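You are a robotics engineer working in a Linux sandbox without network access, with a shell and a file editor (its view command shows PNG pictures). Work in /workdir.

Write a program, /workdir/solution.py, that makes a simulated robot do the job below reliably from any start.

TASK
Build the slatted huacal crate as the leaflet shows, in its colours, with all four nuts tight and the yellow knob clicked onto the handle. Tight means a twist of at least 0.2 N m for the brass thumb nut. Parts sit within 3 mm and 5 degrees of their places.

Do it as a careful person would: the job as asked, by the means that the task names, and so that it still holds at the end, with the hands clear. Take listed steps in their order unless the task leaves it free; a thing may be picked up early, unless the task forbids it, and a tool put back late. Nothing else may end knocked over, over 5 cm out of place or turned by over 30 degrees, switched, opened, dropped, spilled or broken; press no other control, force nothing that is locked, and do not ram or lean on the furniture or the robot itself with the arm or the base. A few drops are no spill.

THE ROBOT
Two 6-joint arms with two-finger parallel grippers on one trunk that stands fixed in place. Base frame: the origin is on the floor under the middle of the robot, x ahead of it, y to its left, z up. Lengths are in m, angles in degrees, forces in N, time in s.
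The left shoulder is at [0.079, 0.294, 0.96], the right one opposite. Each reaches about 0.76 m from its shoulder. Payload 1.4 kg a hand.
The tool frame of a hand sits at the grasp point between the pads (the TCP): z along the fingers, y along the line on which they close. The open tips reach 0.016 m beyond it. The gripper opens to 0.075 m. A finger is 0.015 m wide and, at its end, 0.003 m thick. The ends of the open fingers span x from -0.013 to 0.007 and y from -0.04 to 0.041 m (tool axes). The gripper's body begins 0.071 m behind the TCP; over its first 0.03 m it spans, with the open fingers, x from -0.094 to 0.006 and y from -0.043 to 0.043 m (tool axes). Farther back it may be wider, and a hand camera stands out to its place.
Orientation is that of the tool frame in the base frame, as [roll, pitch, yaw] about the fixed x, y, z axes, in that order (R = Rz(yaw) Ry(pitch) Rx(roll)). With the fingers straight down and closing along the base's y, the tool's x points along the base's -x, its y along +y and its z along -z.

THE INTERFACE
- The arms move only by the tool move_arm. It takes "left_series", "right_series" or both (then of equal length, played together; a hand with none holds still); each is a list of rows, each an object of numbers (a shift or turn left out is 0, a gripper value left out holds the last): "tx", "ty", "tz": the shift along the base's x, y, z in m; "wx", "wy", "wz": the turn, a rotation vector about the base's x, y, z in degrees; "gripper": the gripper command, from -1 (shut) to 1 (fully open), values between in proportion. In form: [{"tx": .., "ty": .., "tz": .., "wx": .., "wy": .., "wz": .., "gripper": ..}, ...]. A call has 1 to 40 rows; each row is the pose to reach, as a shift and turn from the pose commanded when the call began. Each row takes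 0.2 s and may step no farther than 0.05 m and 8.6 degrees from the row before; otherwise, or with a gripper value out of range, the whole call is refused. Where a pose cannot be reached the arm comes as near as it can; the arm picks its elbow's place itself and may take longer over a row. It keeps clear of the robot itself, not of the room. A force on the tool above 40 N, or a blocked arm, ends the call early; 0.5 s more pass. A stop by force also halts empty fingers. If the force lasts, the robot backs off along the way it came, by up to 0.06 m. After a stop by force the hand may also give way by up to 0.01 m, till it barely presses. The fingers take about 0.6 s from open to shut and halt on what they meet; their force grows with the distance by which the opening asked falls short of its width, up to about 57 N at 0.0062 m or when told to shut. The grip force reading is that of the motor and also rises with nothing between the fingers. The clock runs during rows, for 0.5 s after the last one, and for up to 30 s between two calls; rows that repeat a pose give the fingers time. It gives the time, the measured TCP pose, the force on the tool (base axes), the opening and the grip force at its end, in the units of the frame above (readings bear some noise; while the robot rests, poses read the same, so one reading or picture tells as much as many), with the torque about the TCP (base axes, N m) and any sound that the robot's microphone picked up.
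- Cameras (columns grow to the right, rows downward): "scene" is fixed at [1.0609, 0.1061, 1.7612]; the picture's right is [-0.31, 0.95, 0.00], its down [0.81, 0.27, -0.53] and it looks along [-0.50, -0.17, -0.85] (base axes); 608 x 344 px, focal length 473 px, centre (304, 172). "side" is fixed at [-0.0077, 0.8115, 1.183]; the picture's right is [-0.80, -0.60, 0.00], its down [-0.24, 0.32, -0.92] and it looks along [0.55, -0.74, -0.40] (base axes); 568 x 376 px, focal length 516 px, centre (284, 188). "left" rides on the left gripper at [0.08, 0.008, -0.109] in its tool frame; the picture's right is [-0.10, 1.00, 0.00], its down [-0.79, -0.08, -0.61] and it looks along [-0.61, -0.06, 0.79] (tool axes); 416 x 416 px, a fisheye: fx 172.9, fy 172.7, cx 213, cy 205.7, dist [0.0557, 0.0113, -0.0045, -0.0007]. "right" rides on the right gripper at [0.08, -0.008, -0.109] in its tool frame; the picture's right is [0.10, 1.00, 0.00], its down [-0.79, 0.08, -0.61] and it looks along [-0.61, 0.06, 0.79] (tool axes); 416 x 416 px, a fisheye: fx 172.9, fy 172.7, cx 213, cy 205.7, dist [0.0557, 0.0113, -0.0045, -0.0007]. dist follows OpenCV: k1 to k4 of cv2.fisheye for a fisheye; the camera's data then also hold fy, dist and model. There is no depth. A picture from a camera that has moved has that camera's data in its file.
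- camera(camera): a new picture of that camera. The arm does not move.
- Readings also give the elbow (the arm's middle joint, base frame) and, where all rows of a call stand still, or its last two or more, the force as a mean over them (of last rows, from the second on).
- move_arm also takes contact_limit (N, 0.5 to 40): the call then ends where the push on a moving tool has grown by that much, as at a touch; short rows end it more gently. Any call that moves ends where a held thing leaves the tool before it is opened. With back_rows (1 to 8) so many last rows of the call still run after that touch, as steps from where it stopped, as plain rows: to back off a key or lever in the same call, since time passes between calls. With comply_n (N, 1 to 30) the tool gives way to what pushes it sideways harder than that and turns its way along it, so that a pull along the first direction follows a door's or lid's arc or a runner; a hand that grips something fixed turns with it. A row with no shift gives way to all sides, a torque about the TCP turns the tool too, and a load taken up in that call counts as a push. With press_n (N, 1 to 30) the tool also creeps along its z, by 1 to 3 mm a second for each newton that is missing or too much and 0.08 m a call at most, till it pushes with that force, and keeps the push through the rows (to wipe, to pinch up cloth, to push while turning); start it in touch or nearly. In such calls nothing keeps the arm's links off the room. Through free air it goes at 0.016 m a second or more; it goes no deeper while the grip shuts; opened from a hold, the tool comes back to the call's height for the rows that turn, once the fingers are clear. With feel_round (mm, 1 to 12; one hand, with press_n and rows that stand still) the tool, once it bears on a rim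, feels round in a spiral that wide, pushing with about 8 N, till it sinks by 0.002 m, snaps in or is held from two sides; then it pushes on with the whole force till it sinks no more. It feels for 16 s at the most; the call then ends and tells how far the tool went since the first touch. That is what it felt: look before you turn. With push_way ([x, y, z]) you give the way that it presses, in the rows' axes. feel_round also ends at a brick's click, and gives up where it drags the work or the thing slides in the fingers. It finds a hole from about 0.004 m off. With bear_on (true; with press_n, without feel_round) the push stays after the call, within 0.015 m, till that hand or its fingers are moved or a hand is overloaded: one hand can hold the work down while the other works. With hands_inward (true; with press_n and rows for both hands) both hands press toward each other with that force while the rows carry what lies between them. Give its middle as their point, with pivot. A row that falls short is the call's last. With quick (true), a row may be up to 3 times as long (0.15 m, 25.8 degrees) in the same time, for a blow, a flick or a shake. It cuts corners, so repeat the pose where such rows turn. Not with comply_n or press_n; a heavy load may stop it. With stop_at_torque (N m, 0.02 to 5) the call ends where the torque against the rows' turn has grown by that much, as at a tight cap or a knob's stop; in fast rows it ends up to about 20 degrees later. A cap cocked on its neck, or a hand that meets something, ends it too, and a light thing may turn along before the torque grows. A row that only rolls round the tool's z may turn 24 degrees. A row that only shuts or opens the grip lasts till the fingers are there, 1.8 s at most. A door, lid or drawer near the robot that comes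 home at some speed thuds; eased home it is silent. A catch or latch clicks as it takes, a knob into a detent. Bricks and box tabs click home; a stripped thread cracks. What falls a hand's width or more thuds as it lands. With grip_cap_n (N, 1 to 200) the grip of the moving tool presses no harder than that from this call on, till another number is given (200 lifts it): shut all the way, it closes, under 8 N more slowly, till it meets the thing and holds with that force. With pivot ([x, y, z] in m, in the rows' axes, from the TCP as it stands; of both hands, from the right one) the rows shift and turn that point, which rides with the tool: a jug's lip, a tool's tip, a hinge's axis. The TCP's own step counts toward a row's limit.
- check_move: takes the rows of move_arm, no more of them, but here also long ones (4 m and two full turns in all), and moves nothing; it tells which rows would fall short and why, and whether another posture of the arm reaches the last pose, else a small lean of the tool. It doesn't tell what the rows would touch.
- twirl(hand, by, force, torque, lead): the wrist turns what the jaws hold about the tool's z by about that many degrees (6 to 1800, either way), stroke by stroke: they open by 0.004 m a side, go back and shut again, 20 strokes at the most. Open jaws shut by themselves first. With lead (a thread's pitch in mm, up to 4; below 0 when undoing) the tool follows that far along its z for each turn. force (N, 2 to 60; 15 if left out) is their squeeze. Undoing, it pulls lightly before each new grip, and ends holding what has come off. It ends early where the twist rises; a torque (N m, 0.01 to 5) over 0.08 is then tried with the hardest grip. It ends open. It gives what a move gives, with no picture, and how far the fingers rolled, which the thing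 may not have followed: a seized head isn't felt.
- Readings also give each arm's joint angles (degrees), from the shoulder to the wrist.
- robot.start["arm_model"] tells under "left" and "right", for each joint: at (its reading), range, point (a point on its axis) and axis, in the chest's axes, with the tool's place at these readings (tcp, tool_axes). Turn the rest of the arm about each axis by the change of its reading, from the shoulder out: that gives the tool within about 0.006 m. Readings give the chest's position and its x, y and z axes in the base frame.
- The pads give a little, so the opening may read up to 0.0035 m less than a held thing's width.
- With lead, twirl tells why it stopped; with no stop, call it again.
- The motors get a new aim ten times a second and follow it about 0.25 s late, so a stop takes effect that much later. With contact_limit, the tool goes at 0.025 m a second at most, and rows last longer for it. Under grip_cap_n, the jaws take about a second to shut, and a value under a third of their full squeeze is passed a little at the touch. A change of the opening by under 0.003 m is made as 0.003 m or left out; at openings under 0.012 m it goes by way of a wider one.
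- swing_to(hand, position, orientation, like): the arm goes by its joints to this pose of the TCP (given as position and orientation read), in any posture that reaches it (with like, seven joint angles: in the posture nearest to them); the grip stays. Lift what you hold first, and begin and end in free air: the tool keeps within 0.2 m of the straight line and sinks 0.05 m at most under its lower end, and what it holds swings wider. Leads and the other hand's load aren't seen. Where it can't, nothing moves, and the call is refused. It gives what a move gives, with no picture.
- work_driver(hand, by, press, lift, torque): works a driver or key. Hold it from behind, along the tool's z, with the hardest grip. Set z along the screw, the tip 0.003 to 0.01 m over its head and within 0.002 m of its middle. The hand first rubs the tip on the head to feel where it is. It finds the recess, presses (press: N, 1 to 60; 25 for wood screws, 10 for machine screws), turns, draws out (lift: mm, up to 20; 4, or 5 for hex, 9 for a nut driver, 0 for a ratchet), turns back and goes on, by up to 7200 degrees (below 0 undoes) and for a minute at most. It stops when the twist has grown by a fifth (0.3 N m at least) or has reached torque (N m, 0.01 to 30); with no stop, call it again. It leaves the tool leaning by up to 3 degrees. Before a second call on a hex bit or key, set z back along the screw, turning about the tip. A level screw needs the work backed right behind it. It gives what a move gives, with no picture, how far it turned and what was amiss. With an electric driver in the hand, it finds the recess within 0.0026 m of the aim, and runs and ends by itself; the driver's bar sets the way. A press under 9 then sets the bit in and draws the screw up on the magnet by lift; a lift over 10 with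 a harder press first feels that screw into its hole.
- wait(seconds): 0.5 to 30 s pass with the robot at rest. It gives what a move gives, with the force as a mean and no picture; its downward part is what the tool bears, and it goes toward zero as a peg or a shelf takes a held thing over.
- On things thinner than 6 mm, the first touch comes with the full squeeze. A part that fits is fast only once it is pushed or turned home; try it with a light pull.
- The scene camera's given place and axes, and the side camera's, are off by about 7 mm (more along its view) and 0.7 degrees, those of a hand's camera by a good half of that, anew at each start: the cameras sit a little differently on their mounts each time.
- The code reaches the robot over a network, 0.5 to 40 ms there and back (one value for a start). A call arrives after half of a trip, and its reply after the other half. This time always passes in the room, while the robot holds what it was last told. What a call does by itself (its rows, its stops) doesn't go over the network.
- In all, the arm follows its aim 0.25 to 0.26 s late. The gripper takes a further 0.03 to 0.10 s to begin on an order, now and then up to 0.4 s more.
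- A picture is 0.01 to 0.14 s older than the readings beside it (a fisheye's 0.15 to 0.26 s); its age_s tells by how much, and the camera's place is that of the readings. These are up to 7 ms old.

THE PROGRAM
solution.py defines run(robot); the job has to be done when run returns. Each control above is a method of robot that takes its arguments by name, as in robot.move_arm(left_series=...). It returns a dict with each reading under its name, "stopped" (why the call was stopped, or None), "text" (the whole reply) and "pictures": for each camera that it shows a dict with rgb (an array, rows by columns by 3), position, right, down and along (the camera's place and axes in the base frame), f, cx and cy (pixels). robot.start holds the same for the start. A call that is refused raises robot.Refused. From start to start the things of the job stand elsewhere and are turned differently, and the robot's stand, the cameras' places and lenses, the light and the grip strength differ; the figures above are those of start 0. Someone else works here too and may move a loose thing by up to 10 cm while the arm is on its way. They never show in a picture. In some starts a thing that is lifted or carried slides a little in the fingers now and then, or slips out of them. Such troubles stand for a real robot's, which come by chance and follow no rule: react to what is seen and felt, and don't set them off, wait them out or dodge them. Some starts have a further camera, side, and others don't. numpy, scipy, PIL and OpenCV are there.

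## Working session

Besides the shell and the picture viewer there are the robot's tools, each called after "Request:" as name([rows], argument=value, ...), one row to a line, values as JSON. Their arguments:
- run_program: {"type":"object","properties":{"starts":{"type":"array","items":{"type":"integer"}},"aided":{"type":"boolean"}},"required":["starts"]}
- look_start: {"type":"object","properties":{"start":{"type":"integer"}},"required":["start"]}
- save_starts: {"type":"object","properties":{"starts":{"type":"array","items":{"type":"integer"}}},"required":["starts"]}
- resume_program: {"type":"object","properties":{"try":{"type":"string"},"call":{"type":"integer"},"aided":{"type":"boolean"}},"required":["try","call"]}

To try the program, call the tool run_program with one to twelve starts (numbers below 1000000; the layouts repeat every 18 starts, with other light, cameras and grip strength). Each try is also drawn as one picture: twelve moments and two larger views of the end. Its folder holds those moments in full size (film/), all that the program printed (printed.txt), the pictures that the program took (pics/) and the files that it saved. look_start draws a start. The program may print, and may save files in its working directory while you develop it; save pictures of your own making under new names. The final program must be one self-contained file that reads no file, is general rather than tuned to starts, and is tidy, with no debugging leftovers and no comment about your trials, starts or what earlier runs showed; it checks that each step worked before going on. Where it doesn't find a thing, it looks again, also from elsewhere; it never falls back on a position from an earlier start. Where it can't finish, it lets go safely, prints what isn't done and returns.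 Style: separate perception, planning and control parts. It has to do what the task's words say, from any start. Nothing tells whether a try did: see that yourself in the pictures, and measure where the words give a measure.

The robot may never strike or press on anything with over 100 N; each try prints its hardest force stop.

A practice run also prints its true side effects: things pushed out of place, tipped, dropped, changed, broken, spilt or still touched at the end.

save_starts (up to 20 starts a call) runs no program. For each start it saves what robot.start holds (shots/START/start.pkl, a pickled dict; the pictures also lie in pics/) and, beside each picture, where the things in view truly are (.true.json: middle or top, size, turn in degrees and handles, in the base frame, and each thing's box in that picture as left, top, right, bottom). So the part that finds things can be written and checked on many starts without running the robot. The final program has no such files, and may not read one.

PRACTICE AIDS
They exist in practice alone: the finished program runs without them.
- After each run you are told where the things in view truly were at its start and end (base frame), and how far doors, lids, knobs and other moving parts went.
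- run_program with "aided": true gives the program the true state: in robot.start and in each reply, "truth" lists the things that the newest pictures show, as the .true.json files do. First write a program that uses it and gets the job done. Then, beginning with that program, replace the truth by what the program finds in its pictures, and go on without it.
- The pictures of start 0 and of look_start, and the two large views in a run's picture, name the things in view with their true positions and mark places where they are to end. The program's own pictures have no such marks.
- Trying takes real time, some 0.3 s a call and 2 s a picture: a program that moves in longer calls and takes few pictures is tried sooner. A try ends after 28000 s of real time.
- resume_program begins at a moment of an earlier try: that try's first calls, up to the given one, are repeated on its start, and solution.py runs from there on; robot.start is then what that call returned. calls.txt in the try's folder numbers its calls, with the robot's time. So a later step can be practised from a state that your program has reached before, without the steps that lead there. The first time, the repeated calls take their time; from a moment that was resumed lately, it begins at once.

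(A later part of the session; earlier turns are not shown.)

```bash
cd /workdir; cat src/e_detect.py src/f_world.py
```

```text
# --------------------------------------------------------------------------------------
# Perception: finding parts by their colours
# --------------------------------------------------------------------------------------

# A typical colour, and the spread of log(R/G), log(B/G) and log(brightness) about it.
TINT = {'table': ((98, 128, 121), (0.07, 0.05, 0.3)), 'wood': ((208, 184, 124), (0.06, 0.08, 0.19)),
        'red': ((198, 76, 73), (0.24, 0.1, 0.24)), 'white': ((236, 246, 236), (0.06, 0.06, 0.16)),
        'green': ((84, 166, 92), (0.13, 0.15, 0.24)), 'blue': ((37, 64, 106), (0.12, 0.14, 0.45)),
        'rod': ((126, 88, 58), (0.09, 0.1, 0.28)), 'yellow': ((152, 131, 46), (0.1, 0.25, 0.45))}
CELL = 0.003


@functools.lru_cache(1)
def tint_shares(view):
    """For each tint, how far each pixel belongs to it."""
    def features(rgb):
        c = np.log(rgb + np.float32(8))
        return c[..., 0] - c[..., 1], c[..., 2] - c[..., 1], np.log(rgb.sum(-1) / 3 + 1)

    seen, likeness = features(view.rgb), {}
    for name, (colour, spreads) in TINT.items():
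        plain, bright = (features(np.minimum(np.float32(colour) * k, view.ceiling)) for k in (1.0, 1.25))
        lows, highs = np.minimum(plain, bright), np.maximum(plain, bright)
        highs[2] = plain[2]
        likeness[name] = np.exp(-0.5 * sum(((f - np.clip(f, low, high)) / np.float32(spread)) ** 2
                                           for f, low, high, spread in zip(seen, lows, highs, spreads)))
    total = sum(likeness.values()) + np.float32(0.004)
    return {name: value / total for name, value in likeness.items()}


def grid(xs, ys):
    return [(x, y) for x in xs for y in ys]


def stencil(kind):
    """A lying part's tint and height, points that should show that tint, and points around that should not."""
    if kind == 'floor':
        x, y = POST_X + DECK_RIM, POST_Y + DECK_RIM
        inside = grid(np.linspace(0.01 - x, x - 0.01, 8), np.linspace(0.01 - y, y - 0.01, 5))
        outside = grid(np.linspace(-x, x, 8), (y + 0.012, -y - 0.012)) + grid((x + 0.012, -x - 0.012), np.linspace(-y, y, 6))
        return 'wood', DECK_TOP, inside, outside
    if kind in ROUND:
        ring = np.array([(math.cos(a), math.sin(a)) for a in np.arange(10) * math.pi / 5])
        return 'yellow', NUT_H, 0.008 * ring, 0.024 * ring
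    if kind == 'rod':
        end = ROD_L / 2 - 0.007
        inside = grid(np.linspace(-end, end, 14), (0,)) + grid((-end,), (0.007, -0.007))
        outside = grid(np.linspace(0.03 - end, end - 0.04, 6), (0.016, -0.016)) + grid((end, end - 0.01), (0.011, -0.011))
        return 'rod', ROD_Z + 0.002, inside, outside + grid((end + 0.018, -end - 0.022), (0, 0))
    if kind == 'rest':
        end = REST_L / 2 - 0.008
        outside = grid(np.linspace(-end, end, 6), (0.03, -0.03)) + grid((end + 0.022, -end - 0.022), (0.014, -0.014))
        return 'wood', 0.008, grid(np.linspace(-end, end, 10), (0.014, -0.014)), outside
    half = POST_Y if kind in ('short', 'blue') else POST_X
    inside = grid(np.linspace(0.01 - half, half - 0.01, 10), (0.004, -0.004)) + grid((half + 0.007, -half - 0.007), (0.005, -0.005))
    sides = (half, half - 0.015, 0.015 - half, -half) if kind == 'blue' else np.linspace(-half, half, 6)
    outside = grid(sides, (0.021, -0.021)) + grid((half + 0.024, -half - 0.024), (0.005, 0, -0.005))
    return 'wood' if kind == 'short' else kind, SLAT_H, inside, outside


def sightings(view, kind, reach, least=0.45):
    """Rough poses, best first, at which the picture looks like a part of this kind on the table."""
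    tint, height, inside, outside = stencil(kind)
    xs, ys = (a[np.abs(a - c) < reach + 0.13]
              for a, c in zip((np.arange(0.05, 0.98, CELL), np.arange(-0.92, 0.92, CELL)), view.pose[:2, 3]))
    x, y = np.meshgrid(xs, ys, indexing='ij')
    uv = view.pixels(np.stack([x, y, np.full(x.shape, TABLE_Z + height)], -1))
    seen = view.sees(uv).astype(np.float32)
    share = view.sample(uv, tint_shares(view)[tint]) * seen
    near = np.hypot(x - view.pose[0, 3], y - view.pose[1, 3]) < reach
    size, stride = (25, 3) if kind == 'floor' else (11, 2) if kind == 'rest' else (5, 1)
    chosen = near & (cv2.blur(share, (size, size)) > (0.3 if kind in ('rod', 'rest') else 0.45))
    centres = np.argwhere(chosen)
    centres = centres[(centres % stride == 0).all(1) & (centres.sum(1) % 2 == 0)]
    if not len(centres):
        return []
    pad = 50
    share, unseen = np.pad(share, pad), np.pad(1 - seen, pad, constant_values=1)
    spoil, width = (1.2 * share + 0.4 * unseen).ravel(), share.shape[1]
    yaws = np.radians(np.arange(0, 1 if kind in ROUND else 360 if kind == 'rod' else 180, 5))
    places = (centres + pad) @ (width, 1)
    scores = np.zeros((len(yaws), len(centres)))
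    for row, yaw in zip(scores, yaws):
        a, b = (np.rint(np.array(p) @ rot_z(yaw)[:2, :2].T / CELL).astype(int) @ (width, 1) for p in (inside, outside))
        row[:] = (share.ravel()[places + a[:, None]] + 0.3 * unseen.ravel()[places + a[:, None]]).mean(0)
        hopeful = row > least
        row[hopeful] -= spoil[places[hopeful] + b[:, None]].mean(0)
    best, found = scores.max(0), []
    room = (0.1, 0.1) if kind == 'floor' else (0.018, 0.018) if kind in ROUND else (0.06, 0.016)
    while best.max() > least and len(found) < KIT[kind] + 4:
        k = best.argmax()
        T = pose((xs[centres[k, 0]], ys[centres[k, 1]], TABLE_Z), rot_z(yaws[scores[:, k].argmax()]))
        found.append(T)
        best[(np.abs((centres - centres[k]) * CELL @ T[:2, :2]) < room).all(1)] = 0
    return found


def looks_right(view, body, others):
    """Whether the body shows its own colour, its holes are dark and, lying loose, it has the table around it."""
    tint, height, inside, outside = stencil(body.kind)
    eye = view.pose[:3, 3]

    def visible(points, owner):
        uv = view.pixels(apply(body.pose, points))
        return uv[view.sees(uv) & (cast(eye, view.rays(uv), [body] + others)[3] == owner)]

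    def level(points, z):
        return np.column_stack([points, np.full(len(points), z)])

    def mean(uv, image, default):
        return view.sample(uv, image).mean() if len(uv) else default

    shares, luma = tint_shares(view), view.rgb @ LUMA
    own = visible(level(inside, height), 0)
    if len(own) < 0.4 * len(inside) or mean(own, shares[tint], 0) < 0.5:
        return False
    if mean(visible(level(1.15 * np.array(outside), 0), -1), shares['table'], 1) < 0.35:
        return False
    holes = [centre for centre, axis, _ in body.shape.holes if axis[2]]
    if body.kind == 'knob':
        return mean(visible([(0, 0, KNOB_H + KNOB_CAP_H)], 0), luma, 0) > 0.93 * mean(own, luma, 0)
    return not holes or mean(visible(holes, 0), luma, math.inf) < 0.88 * max(mean(own, luma, 0), 90 * (tint == 'blue'))


def overlap(a, b):
    """Whether two lying parts would take up the same room."""
    if {a.kind, b.kind} == {'rod', 'rest'}:
        return False
    for one, other in ((a, b), (b, a)):
        points = apply(inv(other.pose) @ one.pose, np.pad(stencil(one.kind)[2], ((0, 0), (0, 1))))
        if (np.abs(points[:, :2]) < np.abs(other.shape.edges[:, :2]).max(0)).all(1).mean() > 0.25:
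            return True
    return False


def find(view, kinds, known=(), reach=0.42):
    """The parts of these kinds that lie on the table in this view, apart from the known ones."""
    rated = []
    for kind in kinds:
        for T in sightings(view, kind, reach):
            body = Body(kind, T).may_slide(0.008, 0.08)
            if not any(overlap(body, other) for other in known):
                matched, expected = fit(view, [body], reaches=(6, 3, 2, 1.5), others=known).agreement()
                if matched[0] > max(0.5 * expected[0], 12):
                    rated.append((matched[0] * (matched[0] / expected[0]) ** 2, body))
    found = []
    for _, body in sorted(rated, key=lambda pair: -pair[0]):
        if not any(overlap(body, other) for other in found) and looks_right(view, body, found + list(known)):
            found.append(body)
    return found


def rough_slats(view):
    """The floor and the slats that a view clearly shows, free to follow its camera over the table."""
    found = []
    for kind in dict.fromkeys(('floor',) + LAYERS):
        for T in sightings(view, kind, 0.35, 0.6)[:KIT[kind]]:
            body = Body(kind, T).may_slide(0.05, 0.15)
            if not any(overlap(body, other) for other in found):
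                found.append(body)
    return found


def hues(rgb):
    """The number of the table's or slats' colour that each colour is nearest to, whatever its brightness."""
    def chroma(c):
        c = np.log(np.asarray(c, np.float32) + 8)
        return c[..., ::2] - c[..., 1:2]

    known = chroma([TINT[name][0] for name in ('table', 'wood', 'red', 'white', 'green', 'blue')])
    return ((chroma(rgb)[..., None, :] - known) ** 2).sum(-1).argmin(-1)


def hue_scores(view, body, steps):
    """How well the body and the table round it show their colours if it has slid by each of these steps (x, y, yaw)."""
    eye, corners = view.pose[:3, 3], body.shape.edges[:, :3]
    low, high = corners.min(0) - (0.025, 0.025, 0.01), corners.max(0) + (0.025, 0.025, 0)
    rays = unit(apply(body.pose, np.random.default_rng(0).uniform(low, high, (1200, 3))) - eye)
    depth, _, colour, _ = cast(eye, rays, [body])
    points = eye + depth[:, None] * rays - body.position
    near = norm(points[:, :2], axis=1) < body.shape.radius + 0.08
    points, expected = points[near], hues(colour[near])
    picture, scores = np.where(view.usable, hues(view.rgb), -1), []
    for part in np.array_split(steps, 1 + len(steps) // 400):
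        xy = placed(part, points)
        uv = view.pixels(np.dstack([xy, np.broadcast_to(points[:, 2], xy.shape[:2])]) + body.position)
        column, row = np.moveaxis(np.clip(np.rint(uv).astype(int), 0, np.array(picture.shape[::-1]) - 1), -1, 0)
        seen = picture[row, column]
        scores.append(((seen == expected).sum(1) + 10) / ((seen >= 0).sum(1) + 30))
    return np.concatenate(scores)


def slide_steps(distance, count, angle, turns):
    shifts = np.linspace(-distance, distance, 2 * count + 1)
    return np.stack(np.meshgrid(shifts, shifts, np.linspace(-angle, angle, 2 * turns + 1)), -1).reshape(-1, 3)


def slid(T, step):
    return displaced(T, np.array([step[0], step[1], 0, 0, 0, step[2]]))


def align_by_colour(view, body):
    """The edges of stacked slats all look alike, so their colours have to tell which one is which."""
    steps = slide_steps(0.012, 3, 0.04, 1)
    scores = hue_scores(view, body, steps)
    if scores.max() > scores[len(steps) // 2] + 0.025:
        log('      by colour', steps[scores.argmax()])  # dev
        body.pose = slid(body.pose, steps[scores.argmax()])


def relocate(view, body):
    """The pose, up to a hand's width and more from where it was, at which a body best shows its colours."""
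    copy = Body(body.kind, body.pose, body.shape)
    for distance, angle, count in ((0.13, 0.45, 11), (0.03, 0.2, 5), (0.008, 0.06, 3)):
        steps = slide_steps(distance, count, angle, 3)
        copy.pose = slid(copy.pose, steps[(hue_scores(view, copy, steps) - 0.2 * norm(steps * (1, 1, 0.1), axis=1)).argmax()])
    return copy


# --------------------------------------------------------------------------------------
# Perception: calibration and the map of the table
# --------------------------------------------------------------------------------------

MAP_CELL, MAP_CORNER, MAP_SIZE = 0.002, np.array([0.0, -0.9]), (480, 900)


def cells(points):
    """Rows and columns of the map under these points."""
    ij = np.rint((np.asarray(points)[..., :2] - MAP_CORNER) / MAP_CELL).astype(int)
    return np.clip(ij[..., 0], 0, MAP_SIZE[0] - 1), np.clip(ij[..., 1], 0, MAP_SIZE[1] - 1)


def disc(radius):
    n = round(radius / MAP_CELL)
    return (np.hypot(*np.mgrid[-n:n + 1, -n:n + 1]) < n + 0.5).astype(np.uint8)


def draw_heights(heights, body):
    """Raise a map of heights over the table to the body's top."""
    corners = np.array([(x, y, z) for x in (1, -1) for y in (1, -1) for z in (1, -1)])
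    ring = np.arange(12) * math.pi / 6
    solids = [centre + half * corners for centre, half, _ in body.shape.boxes]
    for centre, axis, radius, half, *_ in body.shape.cylinders:
        u = np.roll(np.abs(axis), 1)
        rim = centre + radius * (np.outer(np.cos(ring), u) + np.outer(np.sin(ring), np.cross(axis, u)))
        solids.append(np.vstack([rim + half * axis, rim - half * axis]))
    for solid in solids:
        points = apply(body.pose, solid)
        i, j = cells(points)
        window = heights[i.min():i.max() + 1, j.min():j.max() + 1]
        patch = np.zeros(window.shape, np.float32)
        outline = cv2.convexHull(np.column_stack([j - j.min(), i - i.min()]).astype(np.int32))
        np.maximum(window, cv2.fillConvexPoly(patch, outline, float(points[:, 2].max() - TABLE_Z)), out=window)
    return heights


def height_map(bodies):
    heights = np.zeros(MAP_SIZE, np.float32)
    for body in bodies:
        draw_heights(heights, body)
    return heights


class Shot:
    """A survey picture, the arm's joints when it was taken, and the parts found in it."""

    def __init__(self, hand):
        self.hand, self.joints, self.view, self.found = hand, hand.joints, hand.view(), []


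class Calibration:
    """The errors of both arms, found from survey shots."""

    DOUBT = np.repeat([0.004, 0.006, 0.035], (3, 3, 6))
    PLAY = np.repeat([0.0007, 0.002], 3)

    def __init__(self, hands, shots):
        self.hands, self.shots = hands, shots
        self.doubt, self.play = np.tile(self.DOUBT, len(hands)), np.tile(self.PLAY, len(shots))
        self.errors = np.concatenate([hand.model.errors for hand in hands])

    def cameras(self, errors):
        for hand, own in zip(self.hands, errors.reshape(len(self.hands), -1)):
            hand.model.set_errors(own.copy())
        return [shot.hand.model.tool(shot.joints) @ shot.hand.mount for shot in self.shots]

    def _solve(self, misfit):
        self.errors = least_squares(lambda e: np.r_[misfit(self.cameras(e)), e / self.doubt], self.errors,
                                    loss='soft_l1', x_scale=self.doubt, ftol=1e-3, max_nfev=20).x
        for shot, T in zip(self.shots, self.cameras(self.errors)):
            shot.view.pose = T

    def by_edges(self, shown, reaches):
        """From the edges of the given bodies in each shot."""
        def steps(starts, ends):
            return np.concatenate([own_step(A, B) for A, B in zip(starts, ends)])

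        views = [shot.view for shot in self.shots]
        before = self.cameras(self.errors)
        moves = np.array([steps(before, self.cameras(self.errors + change)) for change in np.diag(self.doubt)])
        fit_views(views, shown, moves.T @ moves + np.diag(self.play ** 2), reaches)
        self._solve(lambda cameras: steps(cameras, [view.pose for view in views]) / self.play)

    def by_pairs(self, gate):
        """From the places of parts that were found in two shots."""
        shots = self.shots
        pairs = [(i, j, a, b) for i, one in enumerate(shots) for j, other in enumerate(shots[:i])
                 for a in one.found for b in other.found if same_part(a, b, 0.12 if KIT[a.kind] == 1 else gate)]
        sighted = [(i, body) for i, shot in enumerate(shots) for body in shot.found]
        taken_by, bodies = [i for i, _ in sighted], [body for _, body in sighted]
        first, second = ([bodies.index(pair[k]) for pair in pairs] for k in (2, 3))
        before = np.array([shot.view.pose for shot in shots])
        rays = np.array([apply(inv(before[i]), body.position) for i, body in sighted])

        def places(cameras):
            T = np.array(cameras)[taken_by]
            d = np.einsum('nij,nj->ni', T[:, :3, :3], rays)
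            return T[:, :3, 3] + d * (TABLE_Z - T[:, 2, 3:]) / d[:, 2:]

        def misfit(cameras):
            p = places(cameras)
            return np.r_[(p[first] - p[second])[:, :2].ravel() / 0.003, (np.array(cameras) - before)[:, 2].ravel() / 0.01]

        self._solve(misfit)
        for (i, body), place in zip(sighted, places([shot.view.pose for shot in shots])):
            body.pose = pose(place, rot_z(yaw_of(shots[i].view.pose @ inv(before[i]) @ body.pose)))


def same_part(a, b, distance):
    turn = wrap(yaw_of(a.pose) - yaw_of(b.pose), math.pi)
    return a.kind == b.kind and norm(a.position - b.position) < distance and (a.kind in ROUND or abs(turn) < 0.2)


def merge_findings(shots, known=()):
    """One body for each part: the nearest sighting of those that most shots agree on."""
    sighted = sorted(((norm(body.position - shot.view.pose[:3, 3]), body) for shot in shots for body in shot.found),
                     key=lambda pair: pair[0])
    groups = []
    for distance, body in sighted:
        group = next((g for g in groups if same_part(g[0], body, 0.015)), None)
        if group is None:
            groups.append([body, 1 / distance])
        else:
            group[1] += 1 / distance
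    bodies = list(known)
    for body, _ in sorted(groups, key=lambda g: (g[0].kind not in ('floor', 'rod'), -g[1])):
        if sum(b.kind == body.kind for b in bodies) < KIT[body.kind] and not any(overlap(body, b) for b in bodies):
            bodies.append(body)
    return bodies[len(known):]


def table_maps(views, bodies):
    """Where the table is, and where something stands on it that is no part of the kit."""
    step = 3
    i, j = np.mgrid[:MAP_SIZE[0]:step, :MAP_SIZE[1]:step] + (step - 1) / 2
    points = np.stack([i * MAP_CELL + MAP_CORNER[0], j * MAP_CELL + MAP_CORNER[1], np.full(i.shape, TABLE_Z)], -1)
    bare = np.zeros(i.shape, np.uint8)
    for view in views:
        uv = view.pixels(points)
        near = norm(points - view.pose[:3, 3], axis=-1) < 0.55
        bare |= near & view.sees(uv) & (view.sample(uv, tint_shares(view)['table']) > 0.7)
    bare = cv2.resize(cv2.morphologyEx(bare, cv2.MORPH_OPEN, np.ones((3, 3))), MAP_SIZE[::-1], interpolation=cv2.INTER_NEAREST)
    table = cv2.fillConvexPoly(np.zeros_like(bare), cv2.convexHull(cv2.findNonZero(bare)), 1)
    parts = cv2.dilate((height_map(bodies) > 0).astype(np.uint8), disc(0.012))
    return table > 0, cv2.morphologyEx(table & ~(bare | parts) & 1, cv2.MORPH_OPEN, disc(0.02)) > 0


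# --------------------------------------------------------------------------------------
# Perception: keeping track of the parts
# --------------------------------------------------------------------------------------

POSTS = np.array([(x, y, 0.0) for x in (POST_X, -POST_X) for y in (POST_Y, -POST_Y)])
HALF_TURN = pose(rotation=rot_z(math.pi))


def state_of(T):
    return np.array([T[0, 3], T[1, 3], yaw_of(T)])


def pose_of(state):
    return pose((state[0], state[1], TABLE_Z), rot_z(state[2]))


def slat_places(layer):
    """The two places of a layer's slats on the floor."""
    z = DECK_TOP + layer * SLAT_H
    if layer % 2:
        return [pose((0, y, z)) for y in (POST_Y, -POST_Y)]
    return [pose((x, 0, z), rot_z(math.pi / 2)) for x in (POST_X, -POST_X)]


def lies_on(rod, rest):
    if (rod.kind, rest.kind) != ('rod', 'rest'):
        return False
    offset = apply(inv(rest.pose), rod.position)
    return abs(offset[0]) < 0.05 and abs(offset[1]) < 0.008


class Crate(Body):
    """The floor with all that has been put on it."""

    def add(self, kind, place):
        self.parts.append((kind, place))
        self.shape = self.shape.joined(SHAPES[kind], place)

    def take_off(self, place, within):
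        kept = [part for part in self.parts if norm(part[1][:3, 3] - place[:3, 3]) > within]
        self.parts, self.shape = [], SHAPES['floor']
        for part in kept:
            self.add(*part)

    def place_of(self, kind):
        return [place for own, place in self.parts if own == kind]

    def free(self, places):
        return [T for T in places if all(norm(T[:3, 3] - taken[:3, 3]) > 0.005 for _, taken in self.parts)]


class Scene:
    """What is believed to be where, checked against every new picture."""

    def __init__(self, bodies, table, clutter):
        self.crate = Crate('floor', next(b.pose for b in bodies if b.kind == 'floor'))
        self.loose = [b for b in bodies if b.kind != 'floor']
        self.table, self.clutter = table, clutter

    @property
    def bodies(self):
        return [self.crate] + self.loose

    def of_kind(self, kind):
        return [b for b in self.loose if b.kind == kind]

    def missing(self):
        kinds = [b.kind for b in self.bodies] + [kind for kind, _ in self.crate.parts]
        return [kind for kind in KIT if kinds.count(kind) < KIT[kind]]

    def lay(self, body):
        """Take a part to lie on the table; the rod lies lower and aslant unless it is on its rest."""
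        body.pose = pose_of(state_of(body.pose))
        if body.kind == 'rod' and not any(lies_on(body, other) for other in self.loose):
            body.pose = shifted(body.pose @ swung((ROD_R - HEAD_R) * UP), (HEAD_R - ROD_Z) * UP)

    def look(self, hand, focus=None):
        """Fix the hand's pose by the parts in view, and their poses and that of its load by the hand."""
        hand.forget_tilt()
        view = hand.view()
        expected, load = view.pose.copy(), [body for body, _ in hand.load]
        for _ in range(2):
            view.pose = expected.copy()
            near = [b for b in self.bodies if b not in load
                    and (b is focus or norm(b.position - expected[:3, 3]) < 0.3 + b.shape.radius)]
            doubtful = self._fit_all(view, near, load, focus)
            if not any([self._look_for(view, body, matched) for body, matched in doubtful]):
                break
        hand.correct(view.pose @ inv(expected))
        log('    look', hand.robot.n, (own_step(expected, view.pose)[:3] * 1e3).round(1), np.degrees(norm(own_step(expected, view.pose)[3:])).round(2), self.note)  # dev
        if load:
            self._look_at_load(hand, view, near)
        for body in find(view, self.missing(), self.bodies, 0.33):
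            if body.kind in self.missing():
                log('      found', body.kind, body.position)  # dev
                self.loose.append(body)
                self.lay(body)
        return view

    def _fit_all(self, view, bodies, load, focus):
        """Returns the bodies that fit badly. Round parts are too small to tell where the camera is."""
        free, reaches = (0.005, 0.05), (7, 4, 2.5, 1.5, 1.5)
        if any(body.kind == 'rod' for body in load[:1]):
            # From behind the rod, the crate shows too little of itself to tell a turn from a shift.
            free = (0.003, 0.003)
        elif focus is self.crate and focus.parts:
            align_by_colour(view, focus)
            reaches = reaches[1:]
        for body in bodies:
            body.may_slide(*(free if body in (focus, self.crate) else (0.001, 0.01)))
        doubtful = []
        self.note = ''  # dev
        for is_round, camera_doubt in ((False, (0.002, 0.003)), (True, (0, 0))):
            group = [b for b in bodies if (b.kind in ROUND) == is_round]
            if group:
                others = load + [b for b in bodies if b not in group]
                for body, matched, shown in zip(group, *fit(view, group, camera_doubt, reaches, others).agreement()):
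                    if shown >= 14 and matched < shown * (0.33 if body.parts else 0.75 if body is focus else 0.45):
                        doubtful.append((body, matched))
                    self.note += ' %s%s%d/%d' % ('*' * (body is focus), body.kind[:3], matched, shown) if body in (focus, self.crate) or body in dict(doubtful) else ''  # dev
        return doubtful

    def _look_at_load(self, hand, view, others):
        """The load may sit a little along the fingers from where it was gripped, or have slid or tipped between them."""
        body, hold = hand.load[0]
        others = others + [b for b, _ in hand.load[1:]]
        across, upright = np.abs(hold[1, :3]) > 0.7, np.array([False, False, True])

        def attempt(doubt, slide=(0.0, 0.0, 0.0), tip=0.0):
            body.pose, body.doubt = hand.tool @ pose(rotation=rot_y(tip)) @ hold @ pose(slide), doubt
            edges = fit(view, [body], (0, 0), (6, 4, 2.5, 1.5, 1.5), others, Outline if body.kind == 'nut' else Edges)
            matched, shown = edges.agreement()
            return matched[0] / (shown[0] + 2), body.pose, matched[0], shown[0]

        tight = np.r_[np.where(across, 0.0005, np.where(upright, 0.0003, 0.002)), 0, 0, 0 if body.kind in ROUND else 0.008]
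        loose = np.r_[np.where(across, 0.0005, 0.003), np.where(across, 0.05, 0.008) * (body.kind not in ROUND)]
        best = first = attempt(np.array([0.0005, 0.0007, 0.002, 0, 0.03, 0.008]) if body.kind == 'rod' else tight)
        if first[0] < 0.6:
            slides = [-depth * UP for depth in (0, 0.005, 0.01)] + [d * np.cross(across, UP) for d in (0.008, -0.008, 0.016, -0.016)]
            tips = () if body.kind in ROUND else (0.04, 0.08, 0.13) if body.kind == 'rod' else (0.1, 0.2)
            slipped = max([attempt(loose, slide) for slide in slides] + [attempt(loose, tip=way * tip) for tip in tips for way in (1, -1)],
                          key=lambda result: result[0])
            best = slipped if slipped[0] > max(0.65, first[0] + 0.2) else first
        log('      load %d/%d %d/%d' % (*first[2:], *best[2:]), (own_step(hand.tool @ hold, best[1])[:3] * 1e3).round(1), np.degrees(own_step(hand.tool @ hold, best[1])[3:]).round(1))  # dev
        change = inv(hand.tool) @ best[1] @ inv(hold) if best[0] > 0.35 else np.eye(4)
        hand.carry([(b, change @ T) for b, T in hand.load])

    def _look_for(self, view, body, matched):
        """A part doesn't look as it should: True if it turns out to have been moved, or to be gone from there."""
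        others = [b for b in self.bodies if b is not body]
        if body.parts:
            found, needed = [relocate(view, body).may_slide(0.008, 0.08)], 1.4 * matched + 15
            fit(view, found, reaches=(7, 4), others=others)
        else:
            found, needed = find(view, [body.kind], others, 0.35), 1.15 * matched
        found = [b for b in found if fit(view, [b], reaches=(2, 1.5), others=others).agreement()[0][0] > needed]
        if found:
            log('      refound', body.kind, body.position, [b.position for b in found])  # dev
            T = min(found, key=lambda b: norm(b.position - body.position)).pose
            body.pose = T if body.kind == 'rod' or T[:3, 0] @ body.pose[:3, 0] > 0 else T @ HALF_TURN
            self.lay(body)
        elif body is not self.crate and bare_share(view, body, others) > 0.4:
            self.loose.remove(body)
            log('      gone', body.kind, body.position)  # dev
        return bool(found) or body not in self.bodies


def bare_share(view, body, others):
    """How much of where the body would be seen shows the table instead."""
    _, height, inside, _ = stencil(body.kind)
    uv = view.pixels(apply(body.pose, np.column_stack([inside, np.full(len(inside), height)])))
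    uv = uv[view.sees(uv) & (cast(view.pose[:3, 3], view.rays(uv), [body] + others)[3] == 0)]
    return view.sample(uv, tint_shares(view)['table']).mean() if len(uv) > 3 else math.nan
```

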